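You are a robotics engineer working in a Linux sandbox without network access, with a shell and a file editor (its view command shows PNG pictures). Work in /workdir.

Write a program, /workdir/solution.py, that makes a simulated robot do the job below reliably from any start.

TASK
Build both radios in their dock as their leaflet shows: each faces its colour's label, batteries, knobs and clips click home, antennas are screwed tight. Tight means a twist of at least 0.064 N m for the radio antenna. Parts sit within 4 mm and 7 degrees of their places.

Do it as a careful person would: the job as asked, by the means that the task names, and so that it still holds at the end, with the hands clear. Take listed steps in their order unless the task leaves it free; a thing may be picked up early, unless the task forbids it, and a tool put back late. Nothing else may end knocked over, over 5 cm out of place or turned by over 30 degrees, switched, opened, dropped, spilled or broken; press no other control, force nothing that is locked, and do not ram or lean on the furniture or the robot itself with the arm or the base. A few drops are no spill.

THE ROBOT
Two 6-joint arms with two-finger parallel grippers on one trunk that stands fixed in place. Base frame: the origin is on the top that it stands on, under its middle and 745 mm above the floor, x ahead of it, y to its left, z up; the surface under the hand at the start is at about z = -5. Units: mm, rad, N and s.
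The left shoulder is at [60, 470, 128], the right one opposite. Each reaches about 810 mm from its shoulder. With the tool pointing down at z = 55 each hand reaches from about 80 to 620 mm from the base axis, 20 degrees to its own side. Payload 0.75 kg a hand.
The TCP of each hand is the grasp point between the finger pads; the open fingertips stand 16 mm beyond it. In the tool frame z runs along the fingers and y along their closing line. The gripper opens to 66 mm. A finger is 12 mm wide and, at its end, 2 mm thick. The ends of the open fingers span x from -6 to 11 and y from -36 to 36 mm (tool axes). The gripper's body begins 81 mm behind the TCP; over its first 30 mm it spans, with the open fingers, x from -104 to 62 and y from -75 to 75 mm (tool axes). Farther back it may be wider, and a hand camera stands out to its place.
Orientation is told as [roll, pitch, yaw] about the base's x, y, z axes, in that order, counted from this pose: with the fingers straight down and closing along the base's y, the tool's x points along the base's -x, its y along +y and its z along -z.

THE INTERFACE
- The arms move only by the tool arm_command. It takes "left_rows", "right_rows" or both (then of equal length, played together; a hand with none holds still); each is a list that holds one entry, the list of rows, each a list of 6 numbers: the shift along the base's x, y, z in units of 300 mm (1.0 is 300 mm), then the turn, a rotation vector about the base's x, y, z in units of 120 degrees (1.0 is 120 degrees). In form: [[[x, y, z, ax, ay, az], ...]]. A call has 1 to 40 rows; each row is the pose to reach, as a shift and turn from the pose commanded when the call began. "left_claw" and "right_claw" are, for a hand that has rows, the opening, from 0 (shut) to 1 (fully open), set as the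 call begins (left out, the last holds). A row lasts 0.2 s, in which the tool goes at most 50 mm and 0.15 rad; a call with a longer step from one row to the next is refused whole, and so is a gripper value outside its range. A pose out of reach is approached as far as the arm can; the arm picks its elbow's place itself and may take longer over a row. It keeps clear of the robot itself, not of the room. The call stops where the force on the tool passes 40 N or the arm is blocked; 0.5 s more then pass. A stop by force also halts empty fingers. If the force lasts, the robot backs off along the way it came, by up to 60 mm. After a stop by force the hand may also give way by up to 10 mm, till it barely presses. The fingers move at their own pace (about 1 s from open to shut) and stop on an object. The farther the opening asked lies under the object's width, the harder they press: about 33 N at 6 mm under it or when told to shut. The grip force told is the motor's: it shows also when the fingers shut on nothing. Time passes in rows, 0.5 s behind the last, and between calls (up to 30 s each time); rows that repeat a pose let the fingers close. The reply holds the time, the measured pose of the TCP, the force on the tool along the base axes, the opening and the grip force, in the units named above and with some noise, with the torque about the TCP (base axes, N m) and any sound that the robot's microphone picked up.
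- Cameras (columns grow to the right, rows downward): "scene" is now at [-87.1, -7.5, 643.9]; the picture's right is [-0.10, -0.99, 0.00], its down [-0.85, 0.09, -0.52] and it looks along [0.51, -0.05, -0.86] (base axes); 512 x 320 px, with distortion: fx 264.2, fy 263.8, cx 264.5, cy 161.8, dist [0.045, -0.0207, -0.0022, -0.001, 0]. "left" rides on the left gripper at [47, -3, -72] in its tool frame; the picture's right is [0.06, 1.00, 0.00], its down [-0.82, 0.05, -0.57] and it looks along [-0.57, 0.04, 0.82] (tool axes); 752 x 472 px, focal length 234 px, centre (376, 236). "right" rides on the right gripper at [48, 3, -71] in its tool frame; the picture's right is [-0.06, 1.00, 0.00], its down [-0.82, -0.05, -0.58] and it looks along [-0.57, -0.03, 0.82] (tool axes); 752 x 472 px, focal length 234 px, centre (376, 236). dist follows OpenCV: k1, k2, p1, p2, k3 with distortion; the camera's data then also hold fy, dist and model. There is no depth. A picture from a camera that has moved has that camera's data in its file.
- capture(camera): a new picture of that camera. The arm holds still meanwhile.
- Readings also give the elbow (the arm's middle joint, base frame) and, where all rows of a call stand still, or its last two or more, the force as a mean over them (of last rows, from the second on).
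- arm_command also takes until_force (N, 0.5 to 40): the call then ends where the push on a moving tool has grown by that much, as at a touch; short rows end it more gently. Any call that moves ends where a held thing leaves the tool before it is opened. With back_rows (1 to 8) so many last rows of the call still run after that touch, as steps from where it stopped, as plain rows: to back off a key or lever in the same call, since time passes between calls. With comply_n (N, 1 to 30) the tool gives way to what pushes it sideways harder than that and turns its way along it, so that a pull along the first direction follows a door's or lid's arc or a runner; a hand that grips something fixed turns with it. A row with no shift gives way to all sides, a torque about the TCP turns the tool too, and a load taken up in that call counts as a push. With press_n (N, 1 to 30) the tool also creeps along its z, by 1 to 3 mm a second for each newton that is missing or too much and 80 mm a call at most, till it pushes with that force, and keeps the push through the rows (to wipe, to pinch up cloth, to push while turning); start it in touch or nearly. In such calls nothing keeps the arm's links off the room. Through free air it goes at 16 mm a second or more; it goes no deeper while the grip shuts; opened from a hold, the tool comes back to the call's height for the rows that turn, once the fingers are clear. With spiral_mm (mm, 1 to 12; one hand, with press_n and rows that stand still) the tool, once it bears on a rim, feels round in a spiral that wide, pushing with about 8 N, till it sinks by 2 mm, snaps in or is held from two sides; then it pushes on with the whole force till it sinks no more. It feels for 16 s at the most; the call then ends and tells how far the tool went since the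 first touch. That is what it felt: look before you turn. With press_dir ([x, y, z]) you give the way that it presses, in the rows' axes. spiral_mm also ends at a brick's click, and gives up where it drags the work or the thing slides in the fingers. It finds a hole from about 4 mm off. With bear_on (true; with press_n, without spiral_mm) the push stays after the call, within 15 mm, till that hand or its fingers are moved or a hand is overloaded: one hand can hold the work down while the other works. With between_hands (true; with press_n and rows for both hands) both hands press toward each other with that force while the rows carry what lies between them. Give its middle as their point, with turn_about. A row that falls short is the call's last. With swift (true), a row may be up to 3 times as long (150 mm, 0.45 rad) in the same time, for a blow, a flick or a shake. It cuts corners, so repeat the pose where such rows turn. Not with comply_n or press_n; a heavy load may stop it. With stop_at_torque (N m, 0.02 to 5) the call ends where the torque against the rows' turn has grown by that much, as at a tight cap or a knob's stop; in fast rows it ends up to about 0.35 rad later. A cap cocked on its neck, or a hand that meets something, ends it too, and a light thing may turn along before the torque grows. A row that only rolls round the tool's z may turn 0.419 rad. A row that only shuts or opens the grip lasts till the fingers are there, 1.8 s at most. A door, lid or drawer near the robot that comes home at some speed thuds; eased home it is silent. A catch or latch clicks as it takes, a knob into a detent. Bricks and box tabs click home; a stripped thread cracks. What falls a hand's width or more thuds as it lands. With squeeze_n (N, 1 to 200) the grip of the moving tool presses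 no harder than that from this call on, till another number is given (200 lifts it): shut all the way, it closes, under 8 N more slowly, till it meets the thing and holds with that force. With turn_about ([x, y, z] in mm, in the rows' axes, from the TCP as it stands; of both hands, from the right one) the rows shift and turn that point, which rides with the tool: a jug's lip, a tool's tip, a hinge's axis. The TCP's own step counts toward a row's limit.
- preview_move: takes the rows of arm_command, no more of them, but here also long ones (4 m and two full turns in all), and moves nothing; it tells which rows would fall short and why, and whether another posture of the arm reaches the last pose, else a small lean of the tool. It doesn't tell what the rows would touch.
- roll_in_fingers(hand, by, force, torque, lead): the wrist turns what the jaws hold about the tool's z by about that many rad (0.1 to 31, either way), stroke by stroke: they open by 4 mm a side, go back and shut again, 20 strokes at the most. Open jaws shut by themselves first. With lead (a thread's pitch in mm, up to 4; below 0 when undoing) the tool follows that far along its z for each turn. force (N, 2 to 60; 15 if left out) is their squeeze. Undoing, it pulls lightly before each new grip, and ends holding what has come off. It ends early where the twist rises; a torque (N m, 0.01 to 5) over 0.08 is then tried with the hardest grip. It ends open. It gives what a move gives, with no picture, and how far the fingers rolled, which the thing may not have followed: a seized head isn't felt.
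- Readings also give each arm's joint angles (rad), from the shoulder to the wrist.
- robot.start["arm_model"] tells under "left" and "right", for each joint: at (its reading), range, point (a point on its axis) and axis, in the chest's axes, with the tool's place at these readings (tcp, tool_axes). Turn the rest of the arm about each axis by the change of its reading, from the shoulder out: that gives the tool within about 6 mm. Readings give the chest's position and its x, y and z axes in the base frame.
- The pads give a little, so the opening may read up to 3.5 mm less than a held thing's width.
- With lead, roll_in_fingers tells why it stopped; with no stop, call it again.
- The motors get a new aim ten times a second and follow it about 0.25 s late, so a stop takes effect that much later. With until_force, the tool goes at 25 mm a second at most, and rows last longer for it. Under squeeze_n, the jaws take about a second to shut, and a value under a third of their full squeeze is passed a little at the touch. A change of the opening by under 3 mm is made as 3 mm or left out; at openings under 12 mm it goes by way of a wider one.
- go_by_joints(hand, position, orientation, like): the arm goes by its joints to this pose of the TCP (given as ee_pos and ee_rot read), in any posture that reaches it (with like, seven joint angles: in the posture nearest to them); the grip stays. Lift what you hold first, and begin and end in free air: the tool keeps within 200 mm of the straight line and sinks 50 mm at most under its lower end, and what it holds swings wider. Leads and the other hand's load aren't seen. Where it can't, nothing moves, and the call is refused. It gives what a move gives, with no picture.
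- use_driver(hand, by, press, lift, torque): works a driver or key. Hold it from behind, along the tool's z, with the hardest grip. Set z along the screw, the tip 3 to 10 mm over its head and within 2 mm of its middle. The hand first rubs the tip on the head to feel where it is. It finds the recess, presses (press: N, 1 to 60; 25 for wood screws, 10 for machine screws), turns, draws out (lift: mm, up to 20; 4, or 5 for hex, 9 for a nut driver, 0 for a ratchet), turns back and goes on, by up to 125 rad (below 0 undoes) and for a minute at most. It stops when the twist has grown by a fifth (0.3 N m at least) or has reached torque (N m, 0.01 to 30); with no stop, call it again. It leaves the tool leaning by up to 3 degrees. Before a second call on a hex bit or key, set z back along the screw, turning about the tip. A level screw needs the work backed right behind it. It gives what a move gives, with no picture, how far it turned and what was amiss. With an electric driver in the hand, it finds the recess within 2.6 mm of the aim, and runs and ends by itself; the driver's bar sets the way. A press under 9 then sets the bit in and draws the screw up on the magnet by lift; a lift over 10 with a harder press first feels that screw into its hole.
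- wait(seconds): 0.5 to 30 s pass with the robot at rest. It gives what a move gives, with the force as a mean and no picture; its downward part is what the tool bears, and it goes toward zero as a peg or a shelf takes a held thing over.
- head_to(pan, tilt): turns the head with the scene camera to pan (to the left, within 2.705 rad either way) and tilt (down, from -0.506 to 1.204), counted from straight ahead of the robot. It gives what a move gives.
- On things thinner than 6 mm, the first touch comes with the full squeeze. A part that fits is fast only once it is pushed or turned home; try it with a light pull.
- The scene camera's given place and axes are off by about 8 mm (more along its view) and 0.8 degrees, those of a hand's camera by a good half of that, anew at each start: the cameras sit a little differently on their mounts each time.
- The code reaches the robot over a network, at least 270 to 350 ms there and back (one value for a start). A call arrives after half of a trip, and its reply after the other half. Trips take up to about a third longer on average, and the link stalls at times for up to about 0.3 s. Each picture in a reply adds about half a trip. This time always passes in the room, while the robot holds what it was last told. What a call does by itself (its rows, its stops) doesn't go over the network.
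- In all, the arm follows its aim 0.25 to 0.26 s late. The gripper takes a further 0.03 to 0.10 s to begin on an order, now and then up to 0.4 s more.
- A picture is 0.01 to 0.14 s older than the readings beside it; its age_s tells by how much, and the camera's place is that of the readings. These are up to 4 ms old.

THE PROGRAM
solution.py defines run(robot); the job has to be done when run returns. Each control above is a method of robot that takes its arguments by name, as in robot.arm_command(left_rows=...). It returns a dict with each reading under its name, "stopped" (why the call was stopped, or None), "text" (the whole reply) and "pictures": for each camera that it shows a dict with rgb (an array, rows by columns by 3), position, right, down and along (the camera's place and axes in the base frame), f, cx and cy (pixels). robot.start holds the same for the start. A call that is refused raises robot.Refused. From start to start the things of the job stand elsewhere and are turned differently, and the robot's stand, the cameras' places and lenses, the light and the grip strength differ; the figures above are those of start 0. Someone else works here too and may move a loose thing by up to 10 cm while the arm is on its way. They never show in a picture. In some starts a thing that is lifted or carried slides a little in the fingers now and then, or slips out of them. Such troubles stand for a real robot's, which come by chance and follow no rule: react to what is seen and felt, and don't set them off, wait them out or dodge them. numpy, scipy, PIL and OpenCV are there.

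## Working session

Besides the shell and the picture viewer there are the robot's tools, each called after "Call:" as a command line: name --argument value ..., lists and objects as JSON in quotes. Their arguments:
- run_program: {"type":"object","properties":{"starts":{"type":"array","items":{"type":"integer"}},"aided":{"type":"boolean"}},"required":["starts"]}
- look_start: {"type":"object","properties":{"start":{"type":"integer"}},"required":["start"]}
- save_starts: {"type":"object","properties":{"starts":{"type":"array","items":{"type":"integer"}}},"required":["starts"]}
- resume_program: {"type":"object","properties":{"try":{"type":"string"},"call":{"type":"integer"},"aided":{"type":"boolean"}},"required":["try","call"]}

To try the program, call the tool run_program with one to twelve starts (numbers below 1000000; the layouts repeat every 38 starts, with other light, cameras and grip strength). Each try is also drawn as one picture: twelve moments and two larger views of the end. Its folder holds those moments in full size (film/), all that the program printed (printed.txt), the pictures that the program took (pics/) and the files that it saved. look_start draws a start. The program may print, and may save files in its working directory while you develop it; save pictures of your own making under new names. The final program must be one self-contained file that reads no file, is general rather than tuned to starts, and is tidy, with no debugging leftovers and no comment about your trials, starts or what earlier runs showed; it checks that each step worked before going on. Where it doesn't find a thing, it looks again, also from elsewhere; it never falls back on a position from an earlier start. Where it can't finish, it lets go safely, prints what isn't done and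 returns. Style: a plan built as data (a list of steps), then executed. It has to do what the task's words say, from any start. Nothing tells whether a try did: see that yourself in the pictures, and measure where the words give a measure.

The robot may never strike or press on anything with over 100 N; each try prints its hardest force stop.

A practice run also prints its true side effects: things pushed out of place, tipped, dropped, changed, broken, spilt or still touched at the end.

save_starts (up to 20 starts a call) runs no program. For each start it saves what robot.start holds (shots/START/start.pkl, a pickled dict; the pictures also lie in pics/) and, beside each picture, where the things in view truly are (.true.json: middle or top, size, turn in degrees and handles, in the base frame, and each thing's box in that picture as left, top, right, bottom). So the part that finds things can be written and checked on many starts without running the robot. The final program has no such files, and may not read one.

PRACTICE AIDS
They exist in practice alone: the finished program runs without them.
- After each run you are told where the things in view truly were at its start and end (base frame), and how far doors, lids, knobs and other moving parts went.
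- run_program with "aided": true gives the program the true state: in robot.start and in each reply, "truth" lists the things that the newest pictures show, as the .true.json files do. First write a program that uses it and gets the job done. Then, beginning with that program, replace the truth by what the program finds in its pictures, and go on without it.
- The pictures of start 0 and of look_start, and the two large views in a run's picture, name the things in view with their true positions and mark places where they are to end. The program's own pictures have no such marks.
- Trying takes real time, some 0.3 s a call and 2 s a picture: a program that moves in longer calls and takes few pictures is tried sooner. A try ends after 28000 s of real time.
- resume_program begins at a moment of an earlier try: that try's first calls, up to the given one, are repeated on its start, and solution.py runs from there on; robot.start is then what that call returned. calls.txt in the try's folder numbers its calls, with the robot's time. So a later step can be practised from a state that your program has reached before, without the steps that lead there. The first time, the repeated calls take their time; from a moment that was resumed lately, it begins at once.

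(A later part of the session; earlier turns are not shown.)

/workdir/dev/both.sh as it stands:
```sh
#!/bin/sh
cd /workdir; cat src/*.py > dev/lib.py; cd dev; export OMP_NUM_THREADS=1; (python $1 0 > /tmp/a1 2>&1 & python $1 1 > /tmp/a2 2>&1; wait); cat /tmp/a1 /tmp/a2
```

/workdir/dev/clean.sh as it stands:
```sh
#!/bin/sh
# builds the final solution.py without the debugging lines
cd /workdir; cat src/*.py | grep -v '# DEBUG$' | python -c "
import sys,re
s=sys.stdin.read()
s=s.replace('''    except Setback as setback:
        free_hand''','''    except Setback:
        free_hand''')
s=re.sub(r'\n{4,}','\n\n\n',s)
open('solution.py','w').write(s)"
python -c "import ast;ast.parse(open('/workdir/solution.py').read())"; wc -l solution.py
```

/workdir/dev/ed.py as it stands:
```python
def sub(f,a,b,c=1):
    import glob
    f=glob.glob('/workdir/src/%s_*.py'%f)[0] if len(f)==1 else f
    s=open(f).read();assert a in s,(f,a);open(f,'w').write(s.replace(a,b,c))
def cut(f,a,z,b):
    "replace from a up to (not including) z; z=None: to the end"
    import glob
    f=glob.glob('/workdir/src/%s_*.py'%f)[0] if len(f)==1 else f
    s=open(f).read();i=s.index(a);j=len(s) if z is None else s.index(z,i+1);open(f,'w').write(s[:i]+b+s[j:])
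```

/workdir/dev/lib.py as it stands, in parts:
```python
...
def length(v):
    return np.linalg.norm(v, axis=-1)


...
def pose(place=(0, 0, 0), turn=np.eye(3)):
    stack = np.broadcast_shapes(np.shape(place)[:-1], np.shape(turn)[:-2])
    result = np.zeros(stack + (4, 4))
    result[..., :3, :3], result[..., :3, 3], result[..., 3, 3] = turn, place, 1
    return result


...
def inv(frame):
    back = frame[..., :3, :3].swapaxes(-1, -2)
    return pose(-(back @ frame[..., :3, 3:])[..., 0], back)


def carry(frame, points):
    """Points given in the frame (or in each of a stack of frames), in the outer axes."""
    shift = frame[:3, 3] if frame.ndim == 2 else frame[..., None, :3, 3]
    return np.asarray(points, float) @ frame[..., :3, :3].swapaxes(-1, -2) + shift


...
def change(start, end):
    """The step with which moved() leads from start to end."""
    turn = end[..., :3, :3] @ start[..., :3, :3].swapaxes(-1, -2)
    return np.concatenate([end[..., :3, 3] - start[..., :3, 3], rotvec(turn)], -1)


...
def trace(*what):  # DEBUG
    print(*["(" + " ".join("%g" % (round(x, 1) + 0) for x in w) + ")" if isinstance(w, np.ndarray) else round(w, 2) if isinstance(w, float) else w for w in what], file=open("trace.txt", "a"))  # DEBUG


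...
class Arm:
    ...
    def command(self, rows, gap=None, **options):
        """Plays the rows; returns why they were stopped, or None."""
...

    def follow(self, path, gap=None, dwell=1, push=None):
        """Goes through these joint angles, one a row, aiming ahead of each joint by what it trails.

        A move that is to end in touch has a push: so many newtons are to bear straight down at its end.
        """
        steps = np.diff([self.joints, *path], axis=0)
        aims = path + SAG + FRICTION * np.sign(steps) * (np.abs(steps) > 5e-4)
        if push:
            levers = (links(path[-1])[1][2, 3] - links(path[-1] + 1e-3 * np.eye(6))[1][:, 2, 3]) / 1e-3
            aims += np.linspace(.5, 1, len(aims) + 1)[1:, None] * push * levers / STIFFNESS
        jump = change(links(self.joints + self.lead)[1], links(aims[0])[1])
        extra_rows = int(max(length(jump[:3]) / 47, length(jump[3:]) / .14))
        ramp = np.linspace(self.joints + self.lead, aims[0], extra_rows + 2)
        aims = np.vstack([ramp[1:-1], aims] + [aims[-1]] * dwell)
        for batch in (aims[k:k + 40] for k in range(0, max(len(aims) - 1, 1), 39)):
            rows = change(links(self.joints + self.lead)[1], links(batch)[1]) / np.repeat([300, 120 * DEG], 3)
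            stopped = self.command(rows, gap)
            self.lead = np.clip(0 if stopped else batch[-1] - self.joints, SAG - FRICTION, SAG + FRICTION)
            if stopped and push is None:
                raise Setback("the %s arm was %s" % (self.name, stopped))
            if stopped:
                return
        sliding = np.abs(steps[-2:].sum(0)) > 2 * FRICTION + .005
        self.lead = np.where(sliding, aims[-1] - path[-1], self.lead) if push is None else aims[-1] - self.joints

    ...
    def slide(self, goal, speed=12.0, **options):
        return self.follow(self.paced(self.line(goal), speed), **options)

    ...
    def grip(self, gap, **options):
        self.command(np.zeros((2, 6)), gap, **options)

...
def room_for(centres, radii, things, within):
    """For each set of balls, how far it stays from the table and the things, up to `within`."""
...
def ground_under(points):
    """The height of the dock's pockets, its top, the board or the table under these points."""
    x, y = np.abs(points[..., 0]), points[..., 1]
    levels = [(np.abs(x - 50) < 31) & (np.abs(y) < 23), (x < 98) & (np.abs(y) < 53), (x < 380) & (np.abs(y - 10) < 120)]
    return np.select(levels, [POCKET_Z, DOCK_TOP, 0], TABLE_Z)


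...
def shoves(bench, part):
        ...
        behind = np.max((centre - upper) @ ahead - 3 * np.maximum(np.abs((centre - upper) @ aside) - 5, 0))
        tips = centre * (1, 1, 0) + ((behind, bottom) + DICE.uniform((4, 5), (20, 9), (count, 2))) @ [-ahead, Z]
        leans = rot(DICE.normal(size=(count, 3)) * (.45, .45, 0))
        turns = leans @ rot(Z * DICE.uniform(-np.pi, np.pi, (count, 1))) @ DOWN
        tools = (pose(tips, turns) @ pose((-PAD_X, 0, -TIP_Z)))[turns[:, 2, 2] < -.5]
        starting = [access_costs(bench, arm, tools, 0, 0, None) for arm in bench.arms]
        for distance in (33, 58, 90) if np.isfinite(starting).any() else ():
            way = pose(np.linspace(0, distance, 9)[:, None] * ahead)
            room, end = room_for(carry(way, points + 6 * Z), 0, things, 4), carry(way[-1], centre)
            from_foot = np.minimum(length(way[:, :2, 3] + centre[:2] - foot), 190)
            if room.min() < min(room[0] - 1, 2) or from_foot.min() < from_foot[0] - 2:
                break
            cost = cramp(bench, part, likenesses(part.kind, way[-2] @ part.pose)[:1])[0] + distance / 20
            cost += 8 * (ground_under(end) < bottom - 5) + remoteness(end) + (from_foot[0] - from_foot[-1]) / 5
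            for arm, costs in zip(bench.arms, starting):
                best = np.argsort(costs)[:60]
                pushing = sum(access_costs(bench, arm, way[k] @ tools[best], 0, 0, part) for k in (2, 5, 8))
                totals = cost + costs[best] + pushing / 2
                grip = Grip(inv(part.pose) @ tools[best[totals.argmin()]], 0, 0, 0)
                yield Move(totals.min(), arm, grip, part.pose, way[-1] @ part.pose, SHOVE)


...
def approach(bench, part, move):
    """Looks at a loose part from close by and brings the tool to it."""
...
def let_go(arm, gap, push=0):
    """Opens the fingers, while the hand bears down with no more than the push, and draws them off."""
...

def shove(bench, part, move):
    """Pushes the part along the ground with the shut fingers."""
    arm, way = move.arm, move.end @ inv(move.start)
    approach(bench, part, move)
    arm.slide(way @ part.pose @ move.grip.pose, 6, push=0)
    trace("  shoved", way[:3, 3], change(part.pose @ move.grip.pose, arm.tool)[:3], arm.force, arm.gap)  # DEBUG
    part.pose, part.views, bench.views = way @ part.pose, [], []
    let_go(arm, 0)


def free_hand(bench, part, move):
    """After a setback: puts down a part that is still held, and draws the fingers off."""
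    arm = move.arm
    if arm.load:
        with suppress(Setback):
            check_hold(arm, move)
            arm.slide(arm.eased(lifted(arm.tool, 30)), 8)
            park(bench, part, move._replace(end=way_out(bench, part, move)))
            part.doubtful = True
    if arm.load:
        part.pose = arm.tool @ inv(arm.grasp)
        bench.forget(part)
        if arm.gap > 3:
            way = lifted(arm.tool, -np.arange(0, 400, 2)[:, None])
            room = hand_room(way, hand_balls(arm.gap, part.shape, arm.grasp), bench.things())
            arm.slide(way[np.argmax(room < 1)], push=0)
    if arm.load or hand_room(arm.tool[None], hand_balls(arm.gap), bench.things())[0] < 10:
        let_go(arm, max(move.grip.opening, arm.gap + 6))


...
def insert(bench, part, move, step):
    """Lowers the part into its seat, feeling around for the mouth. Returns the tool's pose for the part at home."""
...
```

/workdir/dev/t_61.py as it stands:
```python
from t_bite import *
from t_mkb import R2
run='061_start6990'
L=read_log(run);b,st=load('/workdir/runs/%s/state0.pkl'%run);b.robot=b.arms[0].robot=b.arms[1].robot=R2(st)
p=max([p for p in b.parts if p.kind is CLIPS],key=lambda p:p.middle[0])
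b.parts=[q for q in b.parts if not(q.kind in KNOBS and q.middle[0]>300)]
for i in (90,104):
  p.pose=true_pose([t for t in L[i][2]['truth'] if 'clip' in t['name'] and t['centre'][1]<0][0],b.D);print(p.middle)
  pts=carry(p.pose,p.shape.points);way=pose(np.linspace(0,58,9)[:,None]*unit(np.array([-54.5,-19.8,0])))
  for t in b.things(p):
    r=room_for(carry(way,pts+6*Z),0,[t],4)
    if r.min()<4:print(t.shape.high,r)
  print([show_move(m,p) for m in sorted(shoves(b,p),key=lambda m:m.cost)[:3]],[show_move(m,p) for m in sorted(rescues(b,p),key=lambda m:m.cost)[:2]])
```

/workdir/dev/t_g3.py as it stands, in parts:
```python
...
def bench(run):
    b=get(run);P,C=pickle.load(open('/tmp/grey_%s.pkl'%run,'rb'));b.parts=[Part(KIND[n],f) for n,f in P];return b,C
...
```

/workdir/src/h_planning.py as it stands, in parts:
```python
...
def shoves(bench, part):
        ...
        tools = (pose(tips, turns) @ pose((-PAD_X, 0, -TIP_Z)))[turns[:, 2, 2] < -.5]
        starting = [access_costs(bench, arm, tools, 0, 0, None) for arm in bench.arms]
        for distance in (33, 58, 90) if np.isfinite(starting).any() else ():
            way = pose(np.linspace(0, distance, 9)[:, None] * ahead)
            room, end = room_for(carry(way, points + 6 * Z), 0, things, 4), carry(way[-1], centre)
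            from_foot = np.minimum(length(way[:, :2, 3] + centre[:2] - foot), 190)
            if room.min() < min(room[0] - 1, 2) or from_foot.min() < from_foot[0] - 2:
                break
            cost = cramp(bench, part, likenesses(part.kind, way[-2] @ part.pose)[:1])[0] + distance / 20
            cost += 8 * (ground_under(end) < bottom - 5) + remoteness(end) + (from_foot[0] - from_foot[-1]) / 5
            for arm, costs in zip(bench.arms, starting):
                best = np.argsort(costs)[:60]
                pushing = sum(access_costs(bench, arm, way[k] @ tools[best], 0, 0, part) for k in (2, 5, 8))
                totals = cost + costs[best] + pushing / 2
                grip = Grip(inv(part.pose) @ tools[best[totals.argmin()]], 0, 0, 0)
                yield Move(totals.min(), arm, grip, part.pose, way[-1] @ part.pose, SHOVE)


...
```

```bash
cd /workdir && python - <<'E'
import sys;sys.path.insert(0,'dev')
from ed import *
sub('h','''            room, end = room_for(carry(way, points + 6 * Z), 0, things, 4), carry(way[-1], centre)
            from_foot = np.minimum(length(way[:, :2, 3] + centre[:2] - foot), 190)
            if room.min() < min(room[0] - 1, 2) or from_foot.min() < from_foot[0] - 2:
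''','''            swept, end = carry(way, points + 6 * Z), carry(way[-1], centre)
            room = np.stack([room_for(swept, 0, [thing], 4) for thing in things], 1)
            from_foot = np.minimum(length(way[:, :2, 3] + centre[:2] - foot), 190)
            if (room < np.minimum(room[0] - 1, 2)).any() or from_foot.min() < from_foot[0] - 2:
''')
sub('h','cost += 8 * (ground_under(end)','cost += 18 * (ground_under(end)')
sub('d','def follow(self, path, gap=None, dwell=1, push=None):','def follow(self, path, gap=None, dwell=1, push=None, **options):')
sub('d','stopped = self.command(rows, gap)\n','stopped = self.command(rows, gap, **options)\n')
cut('i','def shove(','def free_hand','''def shove(bench, part, move):
    """Pushes the part along the ground with the shut fingers, unless it jams."""
    arm, way = move.arm, move.end @ inv(move.start)
    approach(bench, part, move)
    tool = part.pose @ move.grip.pose
    arm.slide(way @ tool, 5, push=0, until_force=14)
    trace("  shoved", way[:3, 3], change(part.pose @ move.grip.pose, arm.tool)[:3], arm.force, arm.gap)  # DEBUG
    part.pose, part.views, bench.views = pose((arm.tool - tool)[:3, 3] * (1, 1, 0)) @ part.pose, [], []
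    let_go(arm, 0)


''')
E
sh dev/both.sh t_bite.py; cd dev; python t_61.py
```

```text
16 battery [-38.  83.   8.] 16.4 l SHOVE w0.0 o0 by [-90.   0.] 5s
16 clip [-281.   99.    3.] 23.4 l RESC w30.0 o42 bite [ 5.5 13.5] play 3.7 | 13.2 l SHOVE w0.0 o0 by [-55.  20.] 6s
18 battery [-370.   26.    8.] 22.2 l RESC w48.0 o54 bite [ 7.5 12. ] play 2.4 7s
18 red knob [-406.  -64.   -4.] 24.4 l RESC w14.2 o26 bite [6.5 6.5] play 4.3 | 28.1 l SHOVE w0.0 o0 by [ 16. -89.] 12s
20 battery [75. 88.  8.] 22.6 r RESC w48.0 o60 bite [11.5 11.5] play 3.6 | 14.4 r SHOVE w0.0 o0 by [58.  0.] 6s
26 battery [-32. -96.   8.] 16.1 r SHOVE w0.0 o0 by [-58.   0.] 5s
26 clip [-347.   24.    4.] 15.8 l RESC w24.0 o36 bite [5. 4.] play 4.4 | 17.4 l SHOVE w0.0 o0 by [ 85. -31.] 10s
34 battery [  15. -104.    9.] 23.9 l RESC w48.0 o60 bite [ 8.5 13. ] play 3.5 | 23.3 l SHOVE w0.0 o0 by [-90.   0.] 6s
34 red knob [403. 118.  -2.] 15.3 r park w14.2 o26 bite [5.5 5.5] play 6.1 | 13.8 r RESC w17.0 o29 bite [6.5 8. ] play 5.5 | 33.6 r SHOVE w0.0 o0 by [44. 37.] 9s
36 clip [379. -24.   4.] 37.8 r SHOVE w0.0 o0 by [-45. -78.] 11s
13 battery [41. 94.  8.] 23.9 l RESC w48.0 o60 bite [10. 12.] play 4.1 | 20.9 r SHOVE w0.0 o0 by [25. 21.] 6s
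17 battery [346. -69.   8.] 18.1 r RESC w48.0 o60 bite [10.5 11. ] play 5.2 | 10.6 r SHOVE w0.0 o0 by [-44. -37.] 8s
29 battery [ 74. -92.   9.] 27.7 r RESC w48.0 o60 bite [11.5 10.5] play 2.3 | 39.6 l SHOVE w0.0 o0 by [31. 11.] 6s
[422.62  23.43  -6.5 ]
[380.  130.   -0.5] [ 4.    3.61 -0.42 -1.88 -2.63 -2.63 -2.63 -2.63 -2.63]
[110. 110.  50.] [-2.86 -1.64 -1.65 -2.87 -2.59 -0.97  3.48  4.    4.  ]
[] []
[411.62  22.41  -6.5 ]
[380.  130.   -0.5] [ 1.41 -1.88 -2.63 -2.63 -2.63 -2.63 -2.63 -2.63 -2.93]
[12.  8. 62.] [ 4.    4.    4.    4.    4.    4.    4.    3.09 -0.36]
[110. 110.  50.] [-2.35 -1.26 -2.47 -2.38  0.37  4.    4.    4.    4.  ]
[] ['31.8 r RESC w24.0 o36 bite [3.5 5. ] play 2.4']
```

```bash
cd /workdir && python - <<'E'
import sys;sys.path.insert(0,'dev')
from ed import *
sub('h','''            if (room < np.minimum(room[0] - 1, 2)).any() or from_foot.min() < from_foot[0] - 2:
''','''            jams = (room < np.minimum(room[0] - 1, 2)).any()
            if (jams and distance > 33) or from_foot.min() < from_foot[0] - 2:
''')
sub('h','[:1])[0] + distance / 20\n','[:1])[0] + distance / 20 + 60 * jams\n')
E
sed -n '/^def shoves/,/^def next_move/p' src/h_planning.py; sh dev/both.sh t_bite.py; (cd dev; python t_61.py | grep SHOVE); sh dev/clean.sh; awk 'length>120' solution.py; python dev/un.py
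```

```text
def shoves(bench, part):
    """Moves by which the shut fingers can push a hemmed-in part; the freer it comes, the less they cost."""
    things, points = bench.things(part), carry(part.pose, part.shape.points)
    bottom, count = points[:, 2].min(), 1500
    upper = points[points[:, 2] > bottom + 7]  # what the fingertips do not pass over
    centre = upper.mean(0)
    foot = min((arm.base.pose[:2, 3] for arm in bench.arms), key=lambda foot: length(foot - centre[:2]))
    for heading in range(0, 360, 20):
        ahead, aside, _ = rot(Z * heading * DEG).T
        behind = np.max((centre - upper) @ ahead - 3 * np.maximum(np.abs((centre - upper) @ aside) - 5, 0))
        tips = centre * (1, 1, 0) + ((behind, bottom) + DICE.uniform((4, 5), (20, 9), (count, 2))) @ [-ahead, Z]
        leans = rot(DICE.normal(size=(count, 3)) * (.45, .45, 0))
        turns = leans @ rot(Z * DICE.uniform(-np.pi, np.pi, (count, 1))) @ DOWN
        tools = (pose(tips, turns) @ pose((-PAD_X, 0, -TIP_Z)))[turns[:, 2, 2] < -.5]
        starting = [access_costs(bench, arm, tools, 0, 0, None) for arm in bench.arms]
        for distance in (33, 58, 90) if np.isfinite(starting).any() else ():
            way = pose(np.linspace(0, distance, 9)[:, None] * ahead)
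            swept, end = carry(way, points + 6 * Z), carry(way[-1], centre)
            room = np.stack([room_for(swept, 0, [thing], 4) for thing in things], 1)
            from_foot = np.minimum(length(way[:, :2, 3] + centre[:2] - foot), 190)
            jams = (room < np.minimum(room[0] - 1, 2)).any()
            if (jams and distance > 33) or from_foot.min() < from_foot[0] - 2:
                break
            cost = cramp(bench, part, likenesses(part.kind, way[-2] @ part.pose)[:1])[0] + distance / 20 + 60 * jams
            cost += 18 * (ground_under(end) < bottom - 5) + remoteness(end) + (from_foot[0] - from_foot[-1]) / 5
            for arm, costs in zip(bench.arms, starting):
                best = np.argsort(costs)[:60]
                pushing = sum(access_costs(bench, arm, way[k] @ tools[best], 0, 0, part) for k in (2, 5, 8))
                totals = cost + costs[best] + pushing / 2
                grip = Grip(inv(part.pose) @ tools[best[totals.argmin()]], 0, 0, 0)
                yield Move(totals.min(), arm, grip, part.pose, way[-1] @ part.pose, SHOVE)


def next_move(bench, part, step):
16 battery [-38.  83.   8.] 16.4 l SHOVE w0.0 o0 by [-90.   0.] 5s
16 clip [-281.   99.    3.] 23.4 l RESC w30.0 o42 bite [ 5.5 13.5] play 3.7 | 13.2 l SHOVE w0.0 o0 by [-55.  20.] 5s
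18 battery [-370.   26.    8.] 22.2 l RESC w48.0 o54 bite [ 7.5 12. ] play 2.4 | 72.2 l SHOVE w0.0 o0 by [ 25. -21.] 6s
18 red knob [-406.  -64.   -4.] 24.4 l RESC w14.2 o26 bite [6.5 6.5] play 4.3 | 28.1 l SHOVE w0.0 o0 by [ 16. -89.] 9s
20 battery [75. 88.  8.] 22.6 r RESC w48.0 o60 bite [11.5 11.5] play 3.6 | 14.4 r SHOVE w0.0 o0 by [58.  0.] 6s
26 battery [-32. -96.   8.] 16.1 r SHOVE w0.0 o0 by [-58.   0.] 4s
26 clip [-347.   24.    4.] 15.8 l RESC w24.0 o36 bite [5. 4.] play 4.4 | 17.4 l SHOVE w0.0 o0 by [ 85. -31.] 8s
34 battery [  15. -104.    9.] 23.9 l RESC w48.0 o60 bite [ 8.5 13. ] play 3.5 | 23.3 l SHOVE w0.0 o0 by [-90.   0.] 6s
34 red knob [403. 118.  -2.] 15.3 r park w14.2 o26 bite [5.5 5.5] play 6.1 | 13.8 r RESC w17.0 o29 bite [6.5 8. ] play 5.5 | 33.6 r SHOVE w0.0 o0 by [44. 37.] 7s
36 clip [379. -24.   4.] 37.8 r SHOVE w0.0 o0 by [-45. -78.] 7s
13 battery [41. 94.  8.] 23.9 l RESC w48.0 o60 bite [10. 12.] play 4.1 | 20.9 r SHOVE w0.0 o0 by [25. 21.] 5s
17 battery [346. -69.   8.] 18.1 r RESC w48.0 o60 bite [10.5 11. ] play 5.2 | 10.6 r SHOVE w0.0 o0 by [-44. -37.] 7s
29 battery [ 74. -92.   9.] 27.7 r RESC w48.0 o60 bite [11.5 10.5] play 2.3 | 39.6 l SHOVE w0.0 o0 by [31. 11.] 5s
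['110.1 r SHOVE w0.0 o0 by [-31. -11.]', 'inf l SHOVE w0.0 o0 by [-31. -11.]'] []
['108.4 r SHOVE w0.0 o0 by [-31. -11.]', 'inf l SHOVE w0.0 o0 by [-31. -11.]'] ['31.8 r RESC w24.0 o36 bite [3.5 5. ] play 2.4']
2144 solution.py
unused {'_'}
undefined set()
set_down {'bench'}
screw_tight {'home'}
```

```bash
cd /workdir && cp solution.py dev/final_062.py.txt && rm -rf dev/src_062 && cp -r src dev/src_062 && grep -c "DEBUG\|trace(\|debug_" solution.py; python -c "print([s%38 for s in (7636,7626,7618,7629,7634,7613,7616,7617,7620,7674)])"
```

```text
0
[36, 26, 18, 29, 34, 13, 16, 17, 20, 36]
```

Call:
run_program --starts '[7636,7626,7618,7629,7634,7613,7616,7617,7620,7674]'

```text
start 7636: the program ran to its end; ended at 1635 s after 720 calls; force stops 2, the hardest at 47 N; side effects: none; picture: runs/062_start7636/film.png
truly, at the start (base frame, mm): yellow radio body middle [213.0, 212.0, 61.0], turned -37.0 degrees; blue radio body middle [109.0, -173.0, 61.0], turned -125.0 degrees; battery pack middle [252.0, 292.0, 10.0], turned -147.0 degrees; grey channel knob middle [174.0, 123.0, 9.0], turned 26.0 degrees; red volume knob middle [352.0, 72.0, 11.0], turned 132.0 degrees; belt clip middle [289.0, 194.0, 6.0], turned -8.0 degrees; radio antenna middle [373.0, 337.0, 45.0], turned -101.0 degrees; battery pack middle [273.0, -210.0, 10.0], turned -119.0 degrees; grey channel knob middle [95.0, -321.0, 9.0], turned 12.0 degrees; red volume knob middle [346.0, -58.0, 11.0], turned -102.0 degrees; belt clip middle [148.0, -357.0, 6.0], turned -106.0 degrees; radio antenna middle [247.0, -341.0, 45.0], turned -101.0 degrees; radio leaflet middle [484.0, -300.0, 125.0], turned -101.0 degrees; sauce pump leaflet middle [590.0, 174.0, 125.0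], turned -101.0 degrees; twin radio dock middle [241.0, 11.0, 23.0], turned -101.0 degrees; white parts board middle [251.0, 9.0, 28.0], turned -101.0 degrees
truly, at the end (base frame, mm): yellow radio body middle [250.0, 60.0, 81.0], turned -103.0 degrees; blue radio body middle [231.0, -39.0, 81.0], turned -101.0 degrees; battery pack middle [260.0, 58.0, 87.0], turned -102.0 degrees; grey channel knob middle [241.0, 61.0, 143.0], turned -164.0 degrees; red volume knob middle [237.0, 43.0, 141.0], turned 10.0 degrees; belt clip middle [263.0, 57.0, 106.0], turned -102.0 degrees; radio antenna middle [245.0, 80.0, 175.0], turned 1.0 degrees; battery pack middle [241.0, -41.0, 87.0], turned -101.0 degrees; grey channel knob middle [222.0, -39.0, 143.0], turned -20.0 degrees; red volume knob middle [218.0, -57.0, 141.0], turned 18.0 degrees; belt clip middle [244.0, -42.0, 106.0], turned -102.0 degrees; radio antenna middle [226.0, -19.0, 175.0], turned 155.0 degrees; radio leaflet middle [484.0, -300.0, 125.0], turned -101.0 degrees
Setback: the right arm was stopped in row 3 (right hand): the force on the tool passed its limit at 47 N (the readings are from after the stop); the commanded pose is now the measured one.
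An antenna is tight at 0.164 N m.
An antenna is tight at 0.167 N m.
Both radios are built.

start 7626: the program ran to its end; ended at 1745 s after 731 calls; force stops 1, the hardest at 46 N; side effects: none; picture: runs/062_start7626/film.png
truly, at the start (base frame, mm): yellow radio body middle [-1.0, 128.0, 19.0], turned -84.0 degrees; blue radio body middle [211.0, -260.0, 60.0], turned 128.0 degrees; battery pack middle [114.0, 2.0, 9.0], turned -157.0 degrees; grey channel knob middle [281.0, 400.0, -2.0], turned -20.0 degrees; red volume knob middle [199.0, 259.0, 9.0], turned -156.0 degrees; belt clip middle [163.0, 336.0, 4.0], turned 161.0 degrees; radio antenna middle [208.0, 344.0, 43.0], turned -77.0 degrees; battery pack middle [358.0, -92.0, 9.0], turned -176.0 degrees; grey channel knob middle [298.0, -397.0, -2.0], turned -93.0 degrees; red volume knob middle [136.0, -205.0, -2.0], turned 102.0 degrees; belt clip middle [131.0, -105.0, 1.0], turned 70.0 degrees; radio antenna middle [358.0, -330.0, 43.0], turned -77.0 degrees; sauce pump leaflet middle [472.0, 279.0, 123.0], turned -77.0 degrees; radio leaflet middle [556.0, -183.0, 123.0], turned -77.0 degrees
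truly, at the end (base frame, mm): yellow radio body middle [203.0, 39.0, 80.0], turned -78.0 degrees; blue radio body middle [225.0, -58.0, 80.0], turned -80.0 degrees; battery pack middle [215.0, 42.0, 86.0], turned -78.0 degrees; grey channel knob middle [195.0, 37.0, 142.0], turned -93.0 degrees; red volume knob middle [199.0, 18.0, 140.0], turned -83.0 degrees; belt clip middle [216.0, 42.0, 104.0], turned -78.0 degrees; radio antenna middle [191.0, 56.0, 174.0], turned 14.0 degrees; battery pack middle [237.0, -56.0, 86.0], turned -80.0 degrees; grey channel knob middle [217.0, -60.0, 142.0], turned -46.0 degrees; red volume knob middle [220.0, -78.0, 140.0], turned 9.0 degrees; belt clip middle [238.0, -55.0, 104.0], turned -80.0 degrees; radio antenna middle [213.0, -41.0, 174.0], turned 127.0 degrees; sauce pump leaflet middle [472.0, 279.0, 123.0], turned -77.0 degrees
Setback: the left arm was stopped in row 3 (left hand): the force on the tool passed its limit at 46 N (the readings are from after the stop); the commanded pose is now the measured one.
Setback: the red knob lies the other way round.
An antenna is tight at 0.114 N m.
An antenna is tight at 0.143 N m.
Both radios are built.

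start 7618: the program ran to its end; ended at 2470 s after 906 calls; force stops 0; side effects: none; picture: runs/062_start7618/film.png
truly, at the start (base frame, mm): yellow radio body middle [320.0, 133.0, 69.0], turned 103.0 degrees; blue radio body middle [365.0, -367.0, 69.0], turned 15.0 degrees; battery pack middle [192.0, 333.0, 18.0], turned -52.0 degrees; grey channel knob middle [260.0, 251.0, 21.0], turned -32.0 degrees; red volume knob middle [96.0, 346.0, 7.0], turned -172.0 degrees; belt clip middle [120.0, 196.0, 13.0], turned 76.0 degrees; radio antenna middle [241.0, 320.0, 52.0], turned -76.0 degrees; battery pack middle [420.0, -108.0, 16.0], turned 118.0 degrees; grey channel knob middle [235.0, -302.0, 17.0], turned -41.0 degrees; red volume knob middle [359.0, -21.0, 18.0], turned 154.0 degrees; belt clip middle [449.0, -160.0, 13.0], turned -71.0 degrees; radio antenna middle [413.0, -348.0, 52.0], turned -76.0 degrees; sauce pump leaflet middle [507.0, 265.0, 132.0], turned -76.0 degrees; radio leaflet middle [610.0, -162.0, 132.0], turned -75.0 degrees; twin radio dock middle [259.0, -32.0, 31.0], turned -76.0 degrees
truly, at the end (base frame, mm): yellow radio body middle [247.0, 18.0, 89.0], turned -76.0 degrees; blue radio body middle [271.0, -80.0, 89.0], turned -76.0 degrees; battery pack middle [257.0, 20.0, 95.0], turned -76.0 degrees; grey channel knob middle [238.0, 15.0, 151.0], turned -157.0 degrees; red volume knob middle [243.0, -3.0, 148.0], turned 12.0 degrees; belt clip middle [260.0, 21.0, 113.0], turned -75.0 degrees; radio antenna middle [241.0, 320.0, 52.0], turned -76.0 degrees; battery pack middle [281.0, -77.0, 95.0], turned -76.0 degrees; grey channel knob middle [262.0, -83.0, 151.0], turned -97.0 degrees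; red volume knob middle [267.0, -101.0, 148.0], turned 64.0 degrees; belt clip middle [271.0, -219.0, 23.0], turned -23.0 degrees; radio antenna middle [413.0, -348.0, 52.0], turned -76.0 degrees; sauce pump leaflet middle [507.0, 265.0, 132.0], turned -76.0 degrees
Setback: the red knob lies the other way round.
Stopped: the clip could not be turned the right way. Not done: clip (blue radio), antenna (yellow radio), antenna (blue radio).

start 7629: the program ran to its end; ended at 1572 s after 675 calls; force stops 0; side effects: none; picture: runs/062_start7629/film.png
truly, at the start (base frame, mm): yellow radio body middle [280.0, 262.0, 67.0], turned 50.0 degrees; blue radio body middle [206.0, -150.0, 67.0], turned 167.0 degrees; battery pack middle [366.0, 222.0, 16.0], turned -24.0 degrees; grey channel knob middle [156.0, 137.0, 15.0], turned -152.0 degrees; red volume knob middle [117.0, 141.0, 6.0], turned -144.0 degrees; belt clip middle [165.0, 202.0, 11.0], turned -118.0 degrees; radio antenna middle [348.0, 332.0, 50.0], turned -101.0 degrees; battery pack middle [108.0, -47.0, 16.0], turned -5.0 degrees; grey channel knob middle [174.0, -286.0, 15.0], turned -36.0 degrees; red volume knob middle [255.0, -177.0, 16.0], turned -108.0 degrees; belt clip middle [147.0, -341.0, 11.0], turned 84.0 degrees; radio antenna middle [214.0, -344.0, 50.0], turned -101.0 degrees; radio leaflet middle [423.0, -312.0, 130.0], turned -103.0 degrees; sauce pump leaflet middle [564.0, 167.0, 130.0], turned -101.0 degrees
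truly, at the end (base frame, mm): yellow radio body middle [222.0, 56.0, 87.0], turned -103.0 degrees; blue radio body middle [202.0, -41.0, 87.0], turned -103.0 degrees; battery pack middle [232.0, 54.0, 93.0], turned -103.0 degrees; grey channel knob middle [213.0, 58.0, 149.0], turned 102.0 degrees; red volume knob middle [209.0, 40.0, 146.0], turned -55.0 degrees; belt clip middle [234.0, 53.0, 111.0], turned -104.0 degrees; radio antenna middle [217.0, 77.0, 180.0], turned 16.0 degrees; grey channel knob middle [193.0, -40.0, 149.0], turned -45.0 degrees; red volume knob middle [189.0, -58.0, 146.0], turned 40.0 degrees; belt clip middle [215.0, -45.0, 111.0], turned -104.0 degrees; radio antenna middle [198.0, -21.0, 180.0], turned 136.0 degrees; radio leaflet middle [423.0, -312.0, 130.0], turned -103.0 degrees
Setback: the part is not in the fingers.
An antenna is tight at 0.172 N m.
An antenna is tight at 0.129 N m.
Both radios are built.

start 7634: the program ran to its end; ended at 1592 s after 725 calls; force stops 0; side effects: none; picture: runs/062_start7634/film.png
truly, at the start (base frame, mm): yellow radio body middle [188.0, 260.0, 64.0], turned 14.0 degrees; blue radio body middle [72.0, -201.0, 64.0], turned 85.0 degrees; battery pack middle [391.0, 105.0, 13.0], turned 143.0 degrees; grey channel knob middle [357.0, 207.0, 13.0], turned -103.0 degrees; red volume knob middle [455.0, 270.0, 3.0], turned -104.0 degrees; belt clip middle [350.0, 389.0, 5.0], turned -49.0 degrees; radio antenna middle [383.0, 340.0, 48.0], turned -104.0 degrees; battery pack middle [127.0, 33.0, 13.0], turned 110.0 degrees; grey channel knob middle [103.0, -73.0, 13.0], turned 142.0 degrees; red volume knob middle [249.0, -398.0, 3.0], turned 165.0 degrees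; belt clip middle [199.0, -195.0, 9.0], turned -165.0 degrees; radio antenna middle [216.0, -330.0, 48.0], turned -104.0 degrees; twin radio dock middle [231.0, 22.0, 26.0], turned -104.0 degrees; white parts board middle [241.0, 19.0, 31.0], turned -104.0 degrees; radio leaflet middle [428.0, -254.0, 128.0], turned -107.0 degrees; sauce pump leaflet middle [590.0, 164.0, 128.0], turned -104.0 degrees
truly, at the end (base frame, mm): yellow radio body middle [243.0, 70.0, 84.0], turned -106.0 degrees; blue radio body middle [218.0, -28.0, 84.0], turned -104.0 degrees; battery pack middle [254.0, 67.0, 90.0], turned -105.0 degrees; grey channel knob middle [234.0, 71.0, 147.0], turned -119.0 degrees; red volume knob middle [229.0, 53.0, 144.0], turned -43.0 degrees; belt clip middle [256.0, 66.0, 109.0], turned -105.0 degrees; radio antenna middle [239.0, 90.0, 178.0], turned -45.0 degrees; battery pack middle [228.0, -30.0, 90.0], turned -104.0 degrees; grey channel knob middle [209.0, -27.0, 147.0], turned -122.0 degrees; red volume knob middle [205.0, -45.0, 144.0], turned 5.0 degrees; belt clip middle [231.0, -31.0, 109.0], turned -105.0 degrees; radio antenna middle [214.0, -7.0, 178.0], turned 121.0 degrees; radio leaflet middle [428.0, -254.0, 128.0], turned -107.0 degrees
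Setback: the grey knob lies the other way round.
Setback: the red knob lies the other way round.
An antenna is tight at 0.162 N m.
An antenna is tight at 0.127 N m.
Both radios are built.

start 7613: the program ran to its end; ended at 1617 s after 751 calls; force stops 0; side effects: none; picture: runs/062_start7613/film.png
truly, at the start (base frame, mm): yellow radio body middle [301.0, 148.0, 65.0], turned 74.0 degrees; blue radio body middle [234.0, -210.0, 65.0], turned -71.0 degrees; battery pack middle [190.0, 138.0, 14.0], turned 169.0 degrees; grey channel knob middle [314.0, 19.0, 13.0], turned -65.0 degrees; red volume knob middle [289.0, 264.0, 14.0], turned 148.0 degrees; belt clip middle [303.0, 322.0, 5.0], turned -17.0 degrees; radio antenna middle [226.0, 342.0, 48.0], turned -77.0 degrees; battery pack middle [337.0, -28.0, 14.0], turned -8.0 degrees; grey channel knob middle [412.0, -95.0, 7.0], turned 14.0 degrees; red volume knob middle [178.0, -338.0, 3.0], turned 115.0 degrees; belt clip middle [313.0, -274.0, 9.0], turned -38.0 degrees; radio antenna middle [383.0, -330.0, 48.0], turned -77.0 degrees; twin radio dock middle [236.0, -10.0, 27.0], turned -77.0 degrees; white parts board middle [246.0, -7.0, 32.0], turned -77.0 degrees; sauce pump leaflet middle [490.0, 281.0, 128.0], turned -77.0 degrees; radio leaflet middle [581.0, -191.0, 128.0], turned -78.0 degrees
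truly, at the end (base frame, mm): yellow radio body middle [225.0, 39.0, 85.0], turned -79.0 degrees; blue radio body middle [247.0, -59.0, 85.0], turned -77.0 degrees; battery pack middle [236.0, 41.0, 91.0], turned -79.0 degrees; grey channel knob middle [216.0, 36.0, 147.0], turned -18.0 degrees; red volume knob middle [220.0, 18.0, 144.0], turned 118.0 degrees; belt clip middle [238.0, 41.0, 109.0], turned -79.0 degrees; radio antenna middle [212.0, 56.0, 178.0], turned 12.0 degrees; battery pack middle [256.0, -57.0, 91.0], turned -77.0 degrees; grey channel knob middle [238.0, -62.0, 147.0], turned -1.0 degrees; red volume knob middle [242.0, -80.0, 144.0], turned -101.0 degrees; belt clip middle [259.0, -56.0, 109.0], turned -77.0 degrees; radio antenna middle [233.0, -43.0, 178.0], turned 72.0 degrees; sauce pump leaflet middle [490.0, 281.0, 128.0], turned -77.0 degrees
Setback: the red knob lies the other way round.
An antenna is tight at 0.092 N m.
An antenna is tight at 0.110 N m.
Both radios are built.

start 7616: the program did not end by itself; ended at 1502 s after 545 calls; force stops 0; side effects: none; picture: runs/062_start7616/film.png
truly, at the start (base frame, mm): yellow radio body middle [402.0, 100.0, 60.0], turned -80.0 degrees; blue radio body middle [166.0, 74.0, 60.0], turned -158.0 degrees; battery pack middle [354.0, 74.0, 9.0], turned 4.0 degrees; grey channel knob middle [272.0, 233.0, 8.0], turned -122.0 degrees; red volume knob middle [209.0, 235.0, 10.0], turned -80.0 degrees; belt clip middle [351.0, 317.0, 5.0], turned 10.0 degrees; radio antenna middle [317.0, 379.0, 44.0], turned -86.0 degrees; battery pack middle [388.0, -86.0, 9.0], turned 50.0 degrees; grey channel knob middle [205.0, -179.0, 9.0], turned -119.0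 degrees; red volume knob middle [249.0, -291.0, 10.0], turned 28.0 degrees; belt clip middle [257.0, -344.0, -1.0], turned -10.0 degrees; radio antenna middle [370.0, -309.0, 44.0], turned -86.0 degrees; twin radio dock middle [274.0, 30.0, 22.0], turned -86.0 degrees; white parts board middle [284.0, 31.0, 27.0], turned -86.0 degrees; radio leaflet middle [568.0, -194.0, 124.0], turned -88.0 degrees; sauce pump leaflet middle [569.0, 279.0, 124.0], turned -86.0 degrees
truly, at the end (base frame, mm): yellow radio body middle [269.0, 80.0, 80.0], turned -85.0 degrees; blue radio body middle [278.0, -21.0, 80.0], turned -86.0 degrees; battery pack middle [279.0, 81.0, 86.0], turned -85.0 degrees; grey channel knob middle [260.0, 78.0, 143.0], turned 68.0 degrees; red volume knob middle [209.0, 235.0, 10.0], turned -80.0 degrees; belt clip middle [351.0, 317.0, 5.0], turned 10.0 degrees; radio antenna middle [317.0, 379.0, 44.0], turned -86.0 degrees; battery pack middle [288.0, -20.0, 86.0], turned 94.0 degrees; grey channel knob middle [84.0, -357.0, -2.0], turned 62.0 degrees; red volume knob middle [249.0, -291.0, 10.0], turned 28.0 degrees; belt clip middle [257.0, -344.0, -1.0], turned -9.0 degrees; radio antenna middle [370.0, -309.0, 44.0], turned -86.0 degrees; twin radio dock middle [273.0, 30.0, 22.0], turned -86.0 degrees; white parts board middle [284.0, 31.0, 27.0], turned -86.0 degrees; sauce pump leaflet middle [569.0, 279.0, 124.0], turned -86.0 degrees
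Setback: the battery is not where it was.
Setback: no grey knob was found.

start 7617: the program ran to its end; ended at 1413 s after 647 calls; force stops 0; side effects: none; picture: runs/062_start7617/film.png
truly, at the start (base frame, mm): yellow radio body middle [347.0, -61.0, 63.0], turned -51.0 degrees; blue radio body middle [0.0, -98.0, 11.0], turned 92.0 degrees; battery pack middle [331.0, 238.0, 12.0], turned 89.0 degrees; grey channel knob middle [260.0, 159.0, 12.0], turned -160.0 degrees; red volume knob middle [143.0, 191.0, 13.0], turned -141.0 degrees; belt clip middle [120.0, 61.0, 4.0], turned 162.0 degrees; radio antenna middle [314.0, 358.0, 47.0], turned -91.0 degrees; battery pack middle [159.0, -330.0, 12.0], turned 169.0 degrees; grey channel knob middle [342.0, -137.0, 12.0], turned -81.0 degrees; red volume knob middle [140.0, -207.0, 13.0], turned 6.0 degrees; belt clip middle [251.0, -261.0, 17.0], turned -115.0 degrees; radio antenna middle [298.0, -332.0, 47.0], turned -91.0 degrees; sauce pump leaflet middle [555.0, 232.0, 127.0], turned -91.0 degrees; twin radio dock middle [236.0, 15.0, 25.0], turned -91.0 degrees; white parts board middle [246.0, 15.0, 30.0], turned -91.0 degrees; radio leaflet middle [512.0, -306.0, 127.0], turned -96.0 degrees
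truly, at the end (base frame, mm): yellow radio body middle [237.0, 65.0, 83.0], turned -93.0 degrees; blue radio body middle [234.0, -36.0, 83.0], turned -91.0 degrees; battery pack middle [247.0, 64.0, 89.0], turned -93.0 degrees; grey channel knob middle [228.0, 65.0, 146.0], turned 17.0 degrees; red volume knob middle [227.0, 46.0, 143.0], turned -53.0 degrees; belt clip middle [250.0, 64.0, 108.0], turned -93.0 degrees; radio antenna middle [229.0, 85.0, 177.0], turned 100.0 degrees; battery pack middle [245.0, -36.0, 90.0], turned -92.0 degrees; grey channel knob middle [225.0, -37.0, 146.0], turned 58.0 degrees; red volume knob middle [224.0, -55.0, 143.0], turned 168.0 degrees; belt clip middle [247.0, -36.0, 108.0], turned -91.0 degrees; radio antenna middle [225.0, -17.0, 177.0], turned -106.0 degrees; radio leaflet middle [512.0, -306.0, 127.0], turned -96.0 degrees; sauce pump leaflet middle [555.0, 232.0, 127.0], turned -91.0 degrees
An antenna is tight at 0.127 N m.
An antenna is tight at 0.149 N m.
Both radios are built.

start 7620: the program ran to its end; ended at 1398 s after 633 calls; force stops 0; side effects: none; picture: runs/062_start7620/film.png
truly, at the start (base frame, mm): yellow radio body middle [473.0, -136.0, 55.0], turned 19.0 degrees; blue radio body middle [373.0, 32.0, 61.0], turned 15.0 degrees; battery pack middle [239.0, 155.0, 10.0], turned 129.0 degrees; grey channel knob middle [215.0, -183.0, 10.0], turned 60.0 degrees; red volume knob middle [291.0, 201.0, 11.0], turned -147.0 degrees; belt clip middle [132.0, 250.0, 3.0], turned 108.0 degrees; radio antenna middle [284.0, 322.0, 45.0], turned -81.0 degrees; battery pack middle [369.0, -90.0, 10.0], turned -172.0 degrees; grey channel knob middle [281.0, -409.0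, 10.0], turned 25.0 degrees; red volume knob middle [178.0, -3.0, 11.0], turned 109.0 degrees; belt clip middle [351.0, -324.0, 6.0], turned -164.0 degrees; radio antenna middle [395.0, -359.0, 45.0], turned -81.0 degrees; twin radio dock middle [270.0, -30.0, 23.0], turned -81.0 degrees; white parts board middle [280.0, -28.0, 28.0], turned -81.0 degrees; sauce pump leaflet middle [543.0, 243.0, 125.0], turned -81.0 degrees; radio leaflet middle [590.0, -199.0, 125.0], turned -82.0 degrees
truly, at the end (base frame, mm): yellow radio body middle [262.0, 19.0, 81.0], turned -83.0 degrees; blue radio body middle [278.0, -80.0, 81.0], turned -81.0 degrees; battery pack middle [272.0, 21.0, 87.0], turned -83.0 degrees; grey channel knob middle [253.0, 17.0, 143.0], turned -59.0 degrees; red volume knob middle [256.0, -1.0, 141.0], turned 180.0 degrees; belt clip middle [275.0, 21.0, 106.0], turned -82.0 degrees; radio antenna middle [251.0, 37.0, 175.0], turned -67.0 degrees; battery pack middle [289.0, -78.0, 87.0], turned -81.0 degrees; grey channel knob middle [269.0, -83.0, 143.0], turned -60.0 degrees; red volume knob middle [272.0, -101.0, 141.0], turned -132.0 degrees; belt clip middle [291.0, -78.0, 106.0], turned -81.0 degrees; radio antenna middle [266.0, -63.0, 175.0], turned -68.0 degrees; sauce pump leaflet middle [543.0, 243.0, 125.0], turned -81.0 degrees
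An antenna is tight at 0.180 N m.
An antenna is tight at 0.170 N m.
Both radios are built.

start 7674: the program ran to its end; ended at 1810 s after 786 calls; force stops 0; side effects: none; picture: runs/062_start7674/film.png
truly, at the start (base frame, mm): yellow radio body middle [213.0, 212.0, 65.0], turned -37.0 degrees; blue radio body middle [109.0, -173.0, 65.0], turned -125.0 degrees; battery pack middle [252.0, 292.0, 14.0], turned -147.0 degrees; grey channel knob middle [174.0, 123.0, 13.0], turned 26.0 degrees; red volume knob middle [352.0, 72.0, 14.0], turned 132.0 degrees; belt clip middle [289.0, 194.0, 9.0], turned -8.0 degrees; radio antenna middle [373.0, 337.0, 48.0], turned -101.0 degrees; battery pack middle [273.0, -210.0, 14.0], turned -119.0 degrees; grey channel knob middle [95.0, -321.0, 13.0], turned 12.0 degrees; red volume knob middle [346.0, -58.0, 14.0], turned -102.0 degrees; belt clip middle [148.0, -357.0, 9.0], turned -106.0 degrees; radio antenna middle [247.0, -341.0, 48.0], turned -101.0 degrees; radio leaflet middle [484.0, -300.0, 128.0], turned -101.0 degrees; sauce pump leaflet middle [590.0, 174.0, 128.0], turned -101.0 degrees
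truly, at the end (base frame, mm): yellow radio body middle [250.0, 59.0, 85.0], turned -103.0 degrees; blue radio body middle [232.0, -39.0, 85.0], turned -102.0 degrees; battery pack middle [261.0, 57.0, 91.0], turned -103.0 degrees; grey channel knob middle [241.0, 60.0, 147.0], turned -149.0 degrees; red volume knob middle [237.0, 42.0, 144.0], turned -5.0 degrees; belt clip middle [263.0, 57.0, 109.0], turned -102.0 degrees; radio antenna middle [245.0, 80.0, 178.0], turned -54.0 degrees; battery pack middle [241.0, -41.0, 91.0], turned -103.0 degrees; grey channel knob middle [223.0, -38.0, 147.0], turned 102.0 degrees; red volume knob middle [219.0, -56.0, 144.0], turned 2.0 degrees; belt clip middle [244.0, -41.0, 109.0], turned -103.0 degrees; radio antenna middle [227.0, -18.0, 178.0], turned 153.0 degrees; radio leaflet middle [485.0, -300.0, 128.0], turned -101.0 degrees
Setback: no free way for the left arm.
Setback: no free way for the left arm.
Setback: no free way for the left arm.
Setback: row 1 steps farther than a row can; nothing moved.
Setback: the right arm was stopped in row 5 (right hand): the held thing left the tool; the commanded pose is now the measured one.
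Setback: the right arm was stopped in row 28 (right hand): the held thing left the tool; the commanded pose is now the measured one.
An antenna is tight at 0.143 N m.
An antenna is tight at 0.138 N m.
Both radios are built.
```

```bash
cd /workdir; ls runs/062_start7616; cat runs/062_start7616/printed.txt; tail -5 runs/062_start7616/calls.txt; awk '{if($2-p>25)print $0,$2-p;p=$2}' runs/062_start7616/calls.txt; ls runs/062_start7616/pics | wc -l; free -g; nproc; cat dev/t_36.py | head -40
```

```text
calls.txt
film
film.png
pics
printed.txt
solution.py
Setback: the battery is not where it was.
Setback: no grey knob was found.
541 1492.1 s capture
542 1497.2 s arm_command
543 1497.4 s capture
544 1501.5 s arm_command
545 1501.8 s capture
48 187.1 s arm_command 34.1
350
               total        used        free      shared  buff/cache   available
Mem:               3           0           3           0           0           3
Swap:              0           0           0
2
from t_ub import *
RUN='056_start5736'
def feed(b,k,c='right',gap=OPEN):
    p=pic(f'/workdir/runs/{RUN}/pics/{k:03d}_{c}.json');b.robot.next={'pictures':{c:p}}
    a=b.arms[c=='right'];a.joints=joints_for(inv(a.shoulder)@camera_pose(p)@inv(a.mount));a.gap=gap;v=b.look(a);v.n=k;return v
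def bench36():
    f='/tmp/b36.pkl'
    st=pickle.load(open('/workdir/shots/5736/start.pkl','rb'))
    if not os.path.exists(f):
        b=unaided_bench(RUN);b.robot=b.arms[0].robot=b.arms[1].robot=R2(st)
        for a in b.arms:
            a.base.pose=a.model.shoulder();place_base(a.base,[v for v in b.views if v.arm is a])
        for l in b.leaflets:place_leaflet(l,[b.overview]+b.views)
        b.parts=[Part(ANTENNAS,h) for h in HOLDERS[ANTENNAS]]+[Part(YELLOW_BODY,pose(POCKETS[-1])),Part(BLUE_BODY,pose(POCKETS[1]))]
        b.radios={-1:b.parts[2],1:b.parts[3]};b.needed=[CLIPS,ANTENNAS,ANTENNAS]
        b.survey_views=b.views;b.views=[]
        ks=sorted(int(x.split('/')[-1].split('_')[0]) for x in glob.glob(f'/workdir/runs/{RUN}/pics/*right.png'))
        b.V={k:feed(b,k,gap=30 if k==483 else OPEN) for k in ks if 474<=k<=700}
        b.arms[0].joints=b.arms[0].rest;b.robot.next=None
        dump(b,f)
    b=load(f);b.robot=b.arms[0].robot=b.arms[1].robot=R2(st);return b
if __name__=='__main__':
    b=bench36();print(list(b.V));print('base',b.arms[1].base.pose[:3,3],rotvec(b.arms[1].base.pose[:3,:3])/DEG)
    for t in b.truth:
        if 'clip' in t['name']:print(t['centre'],t['yaw'],t['tilt'],carry(inv(b.D),t['centre']))
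    print('end',carry(inv(b.D),(148,-363,6)),rotvec(b.D[:3,:3])/DEG)
    b.views=[b.V[k] for k in (474,477,480)]
    b.detect(lib.around((370,-40,0),80))
    p=b.parts[-1];print(p.kind.name,p.middle,p.pose[:3,:3])
    b.confirm(p,b.V[483]);print(p.middle,p.pose[:3,:3])
    show([draw(b.V[k],[p,b.arms[1].base],3,around(b.V[k],p.middle,80),k) for k in (474,477,480,483)],4)
    dump(p.pose,'/tmp/p36.pkl')
    for m in next_grasp(b,p,PLAN[9])+list(rescues(b,p))+sorted(shoves(b,p),key=lambda m:m.cost)[:4]:
        T=m.start@m.grip.pose
        print('%.1f'%m.cost,m.arm.name,m.purpose,m.grip[1:],carry(m.grip.pose,PINCH),m.grip.pose[:3,2],T[:3,2],m.end[:3,3]-m.start[:3,3])
```

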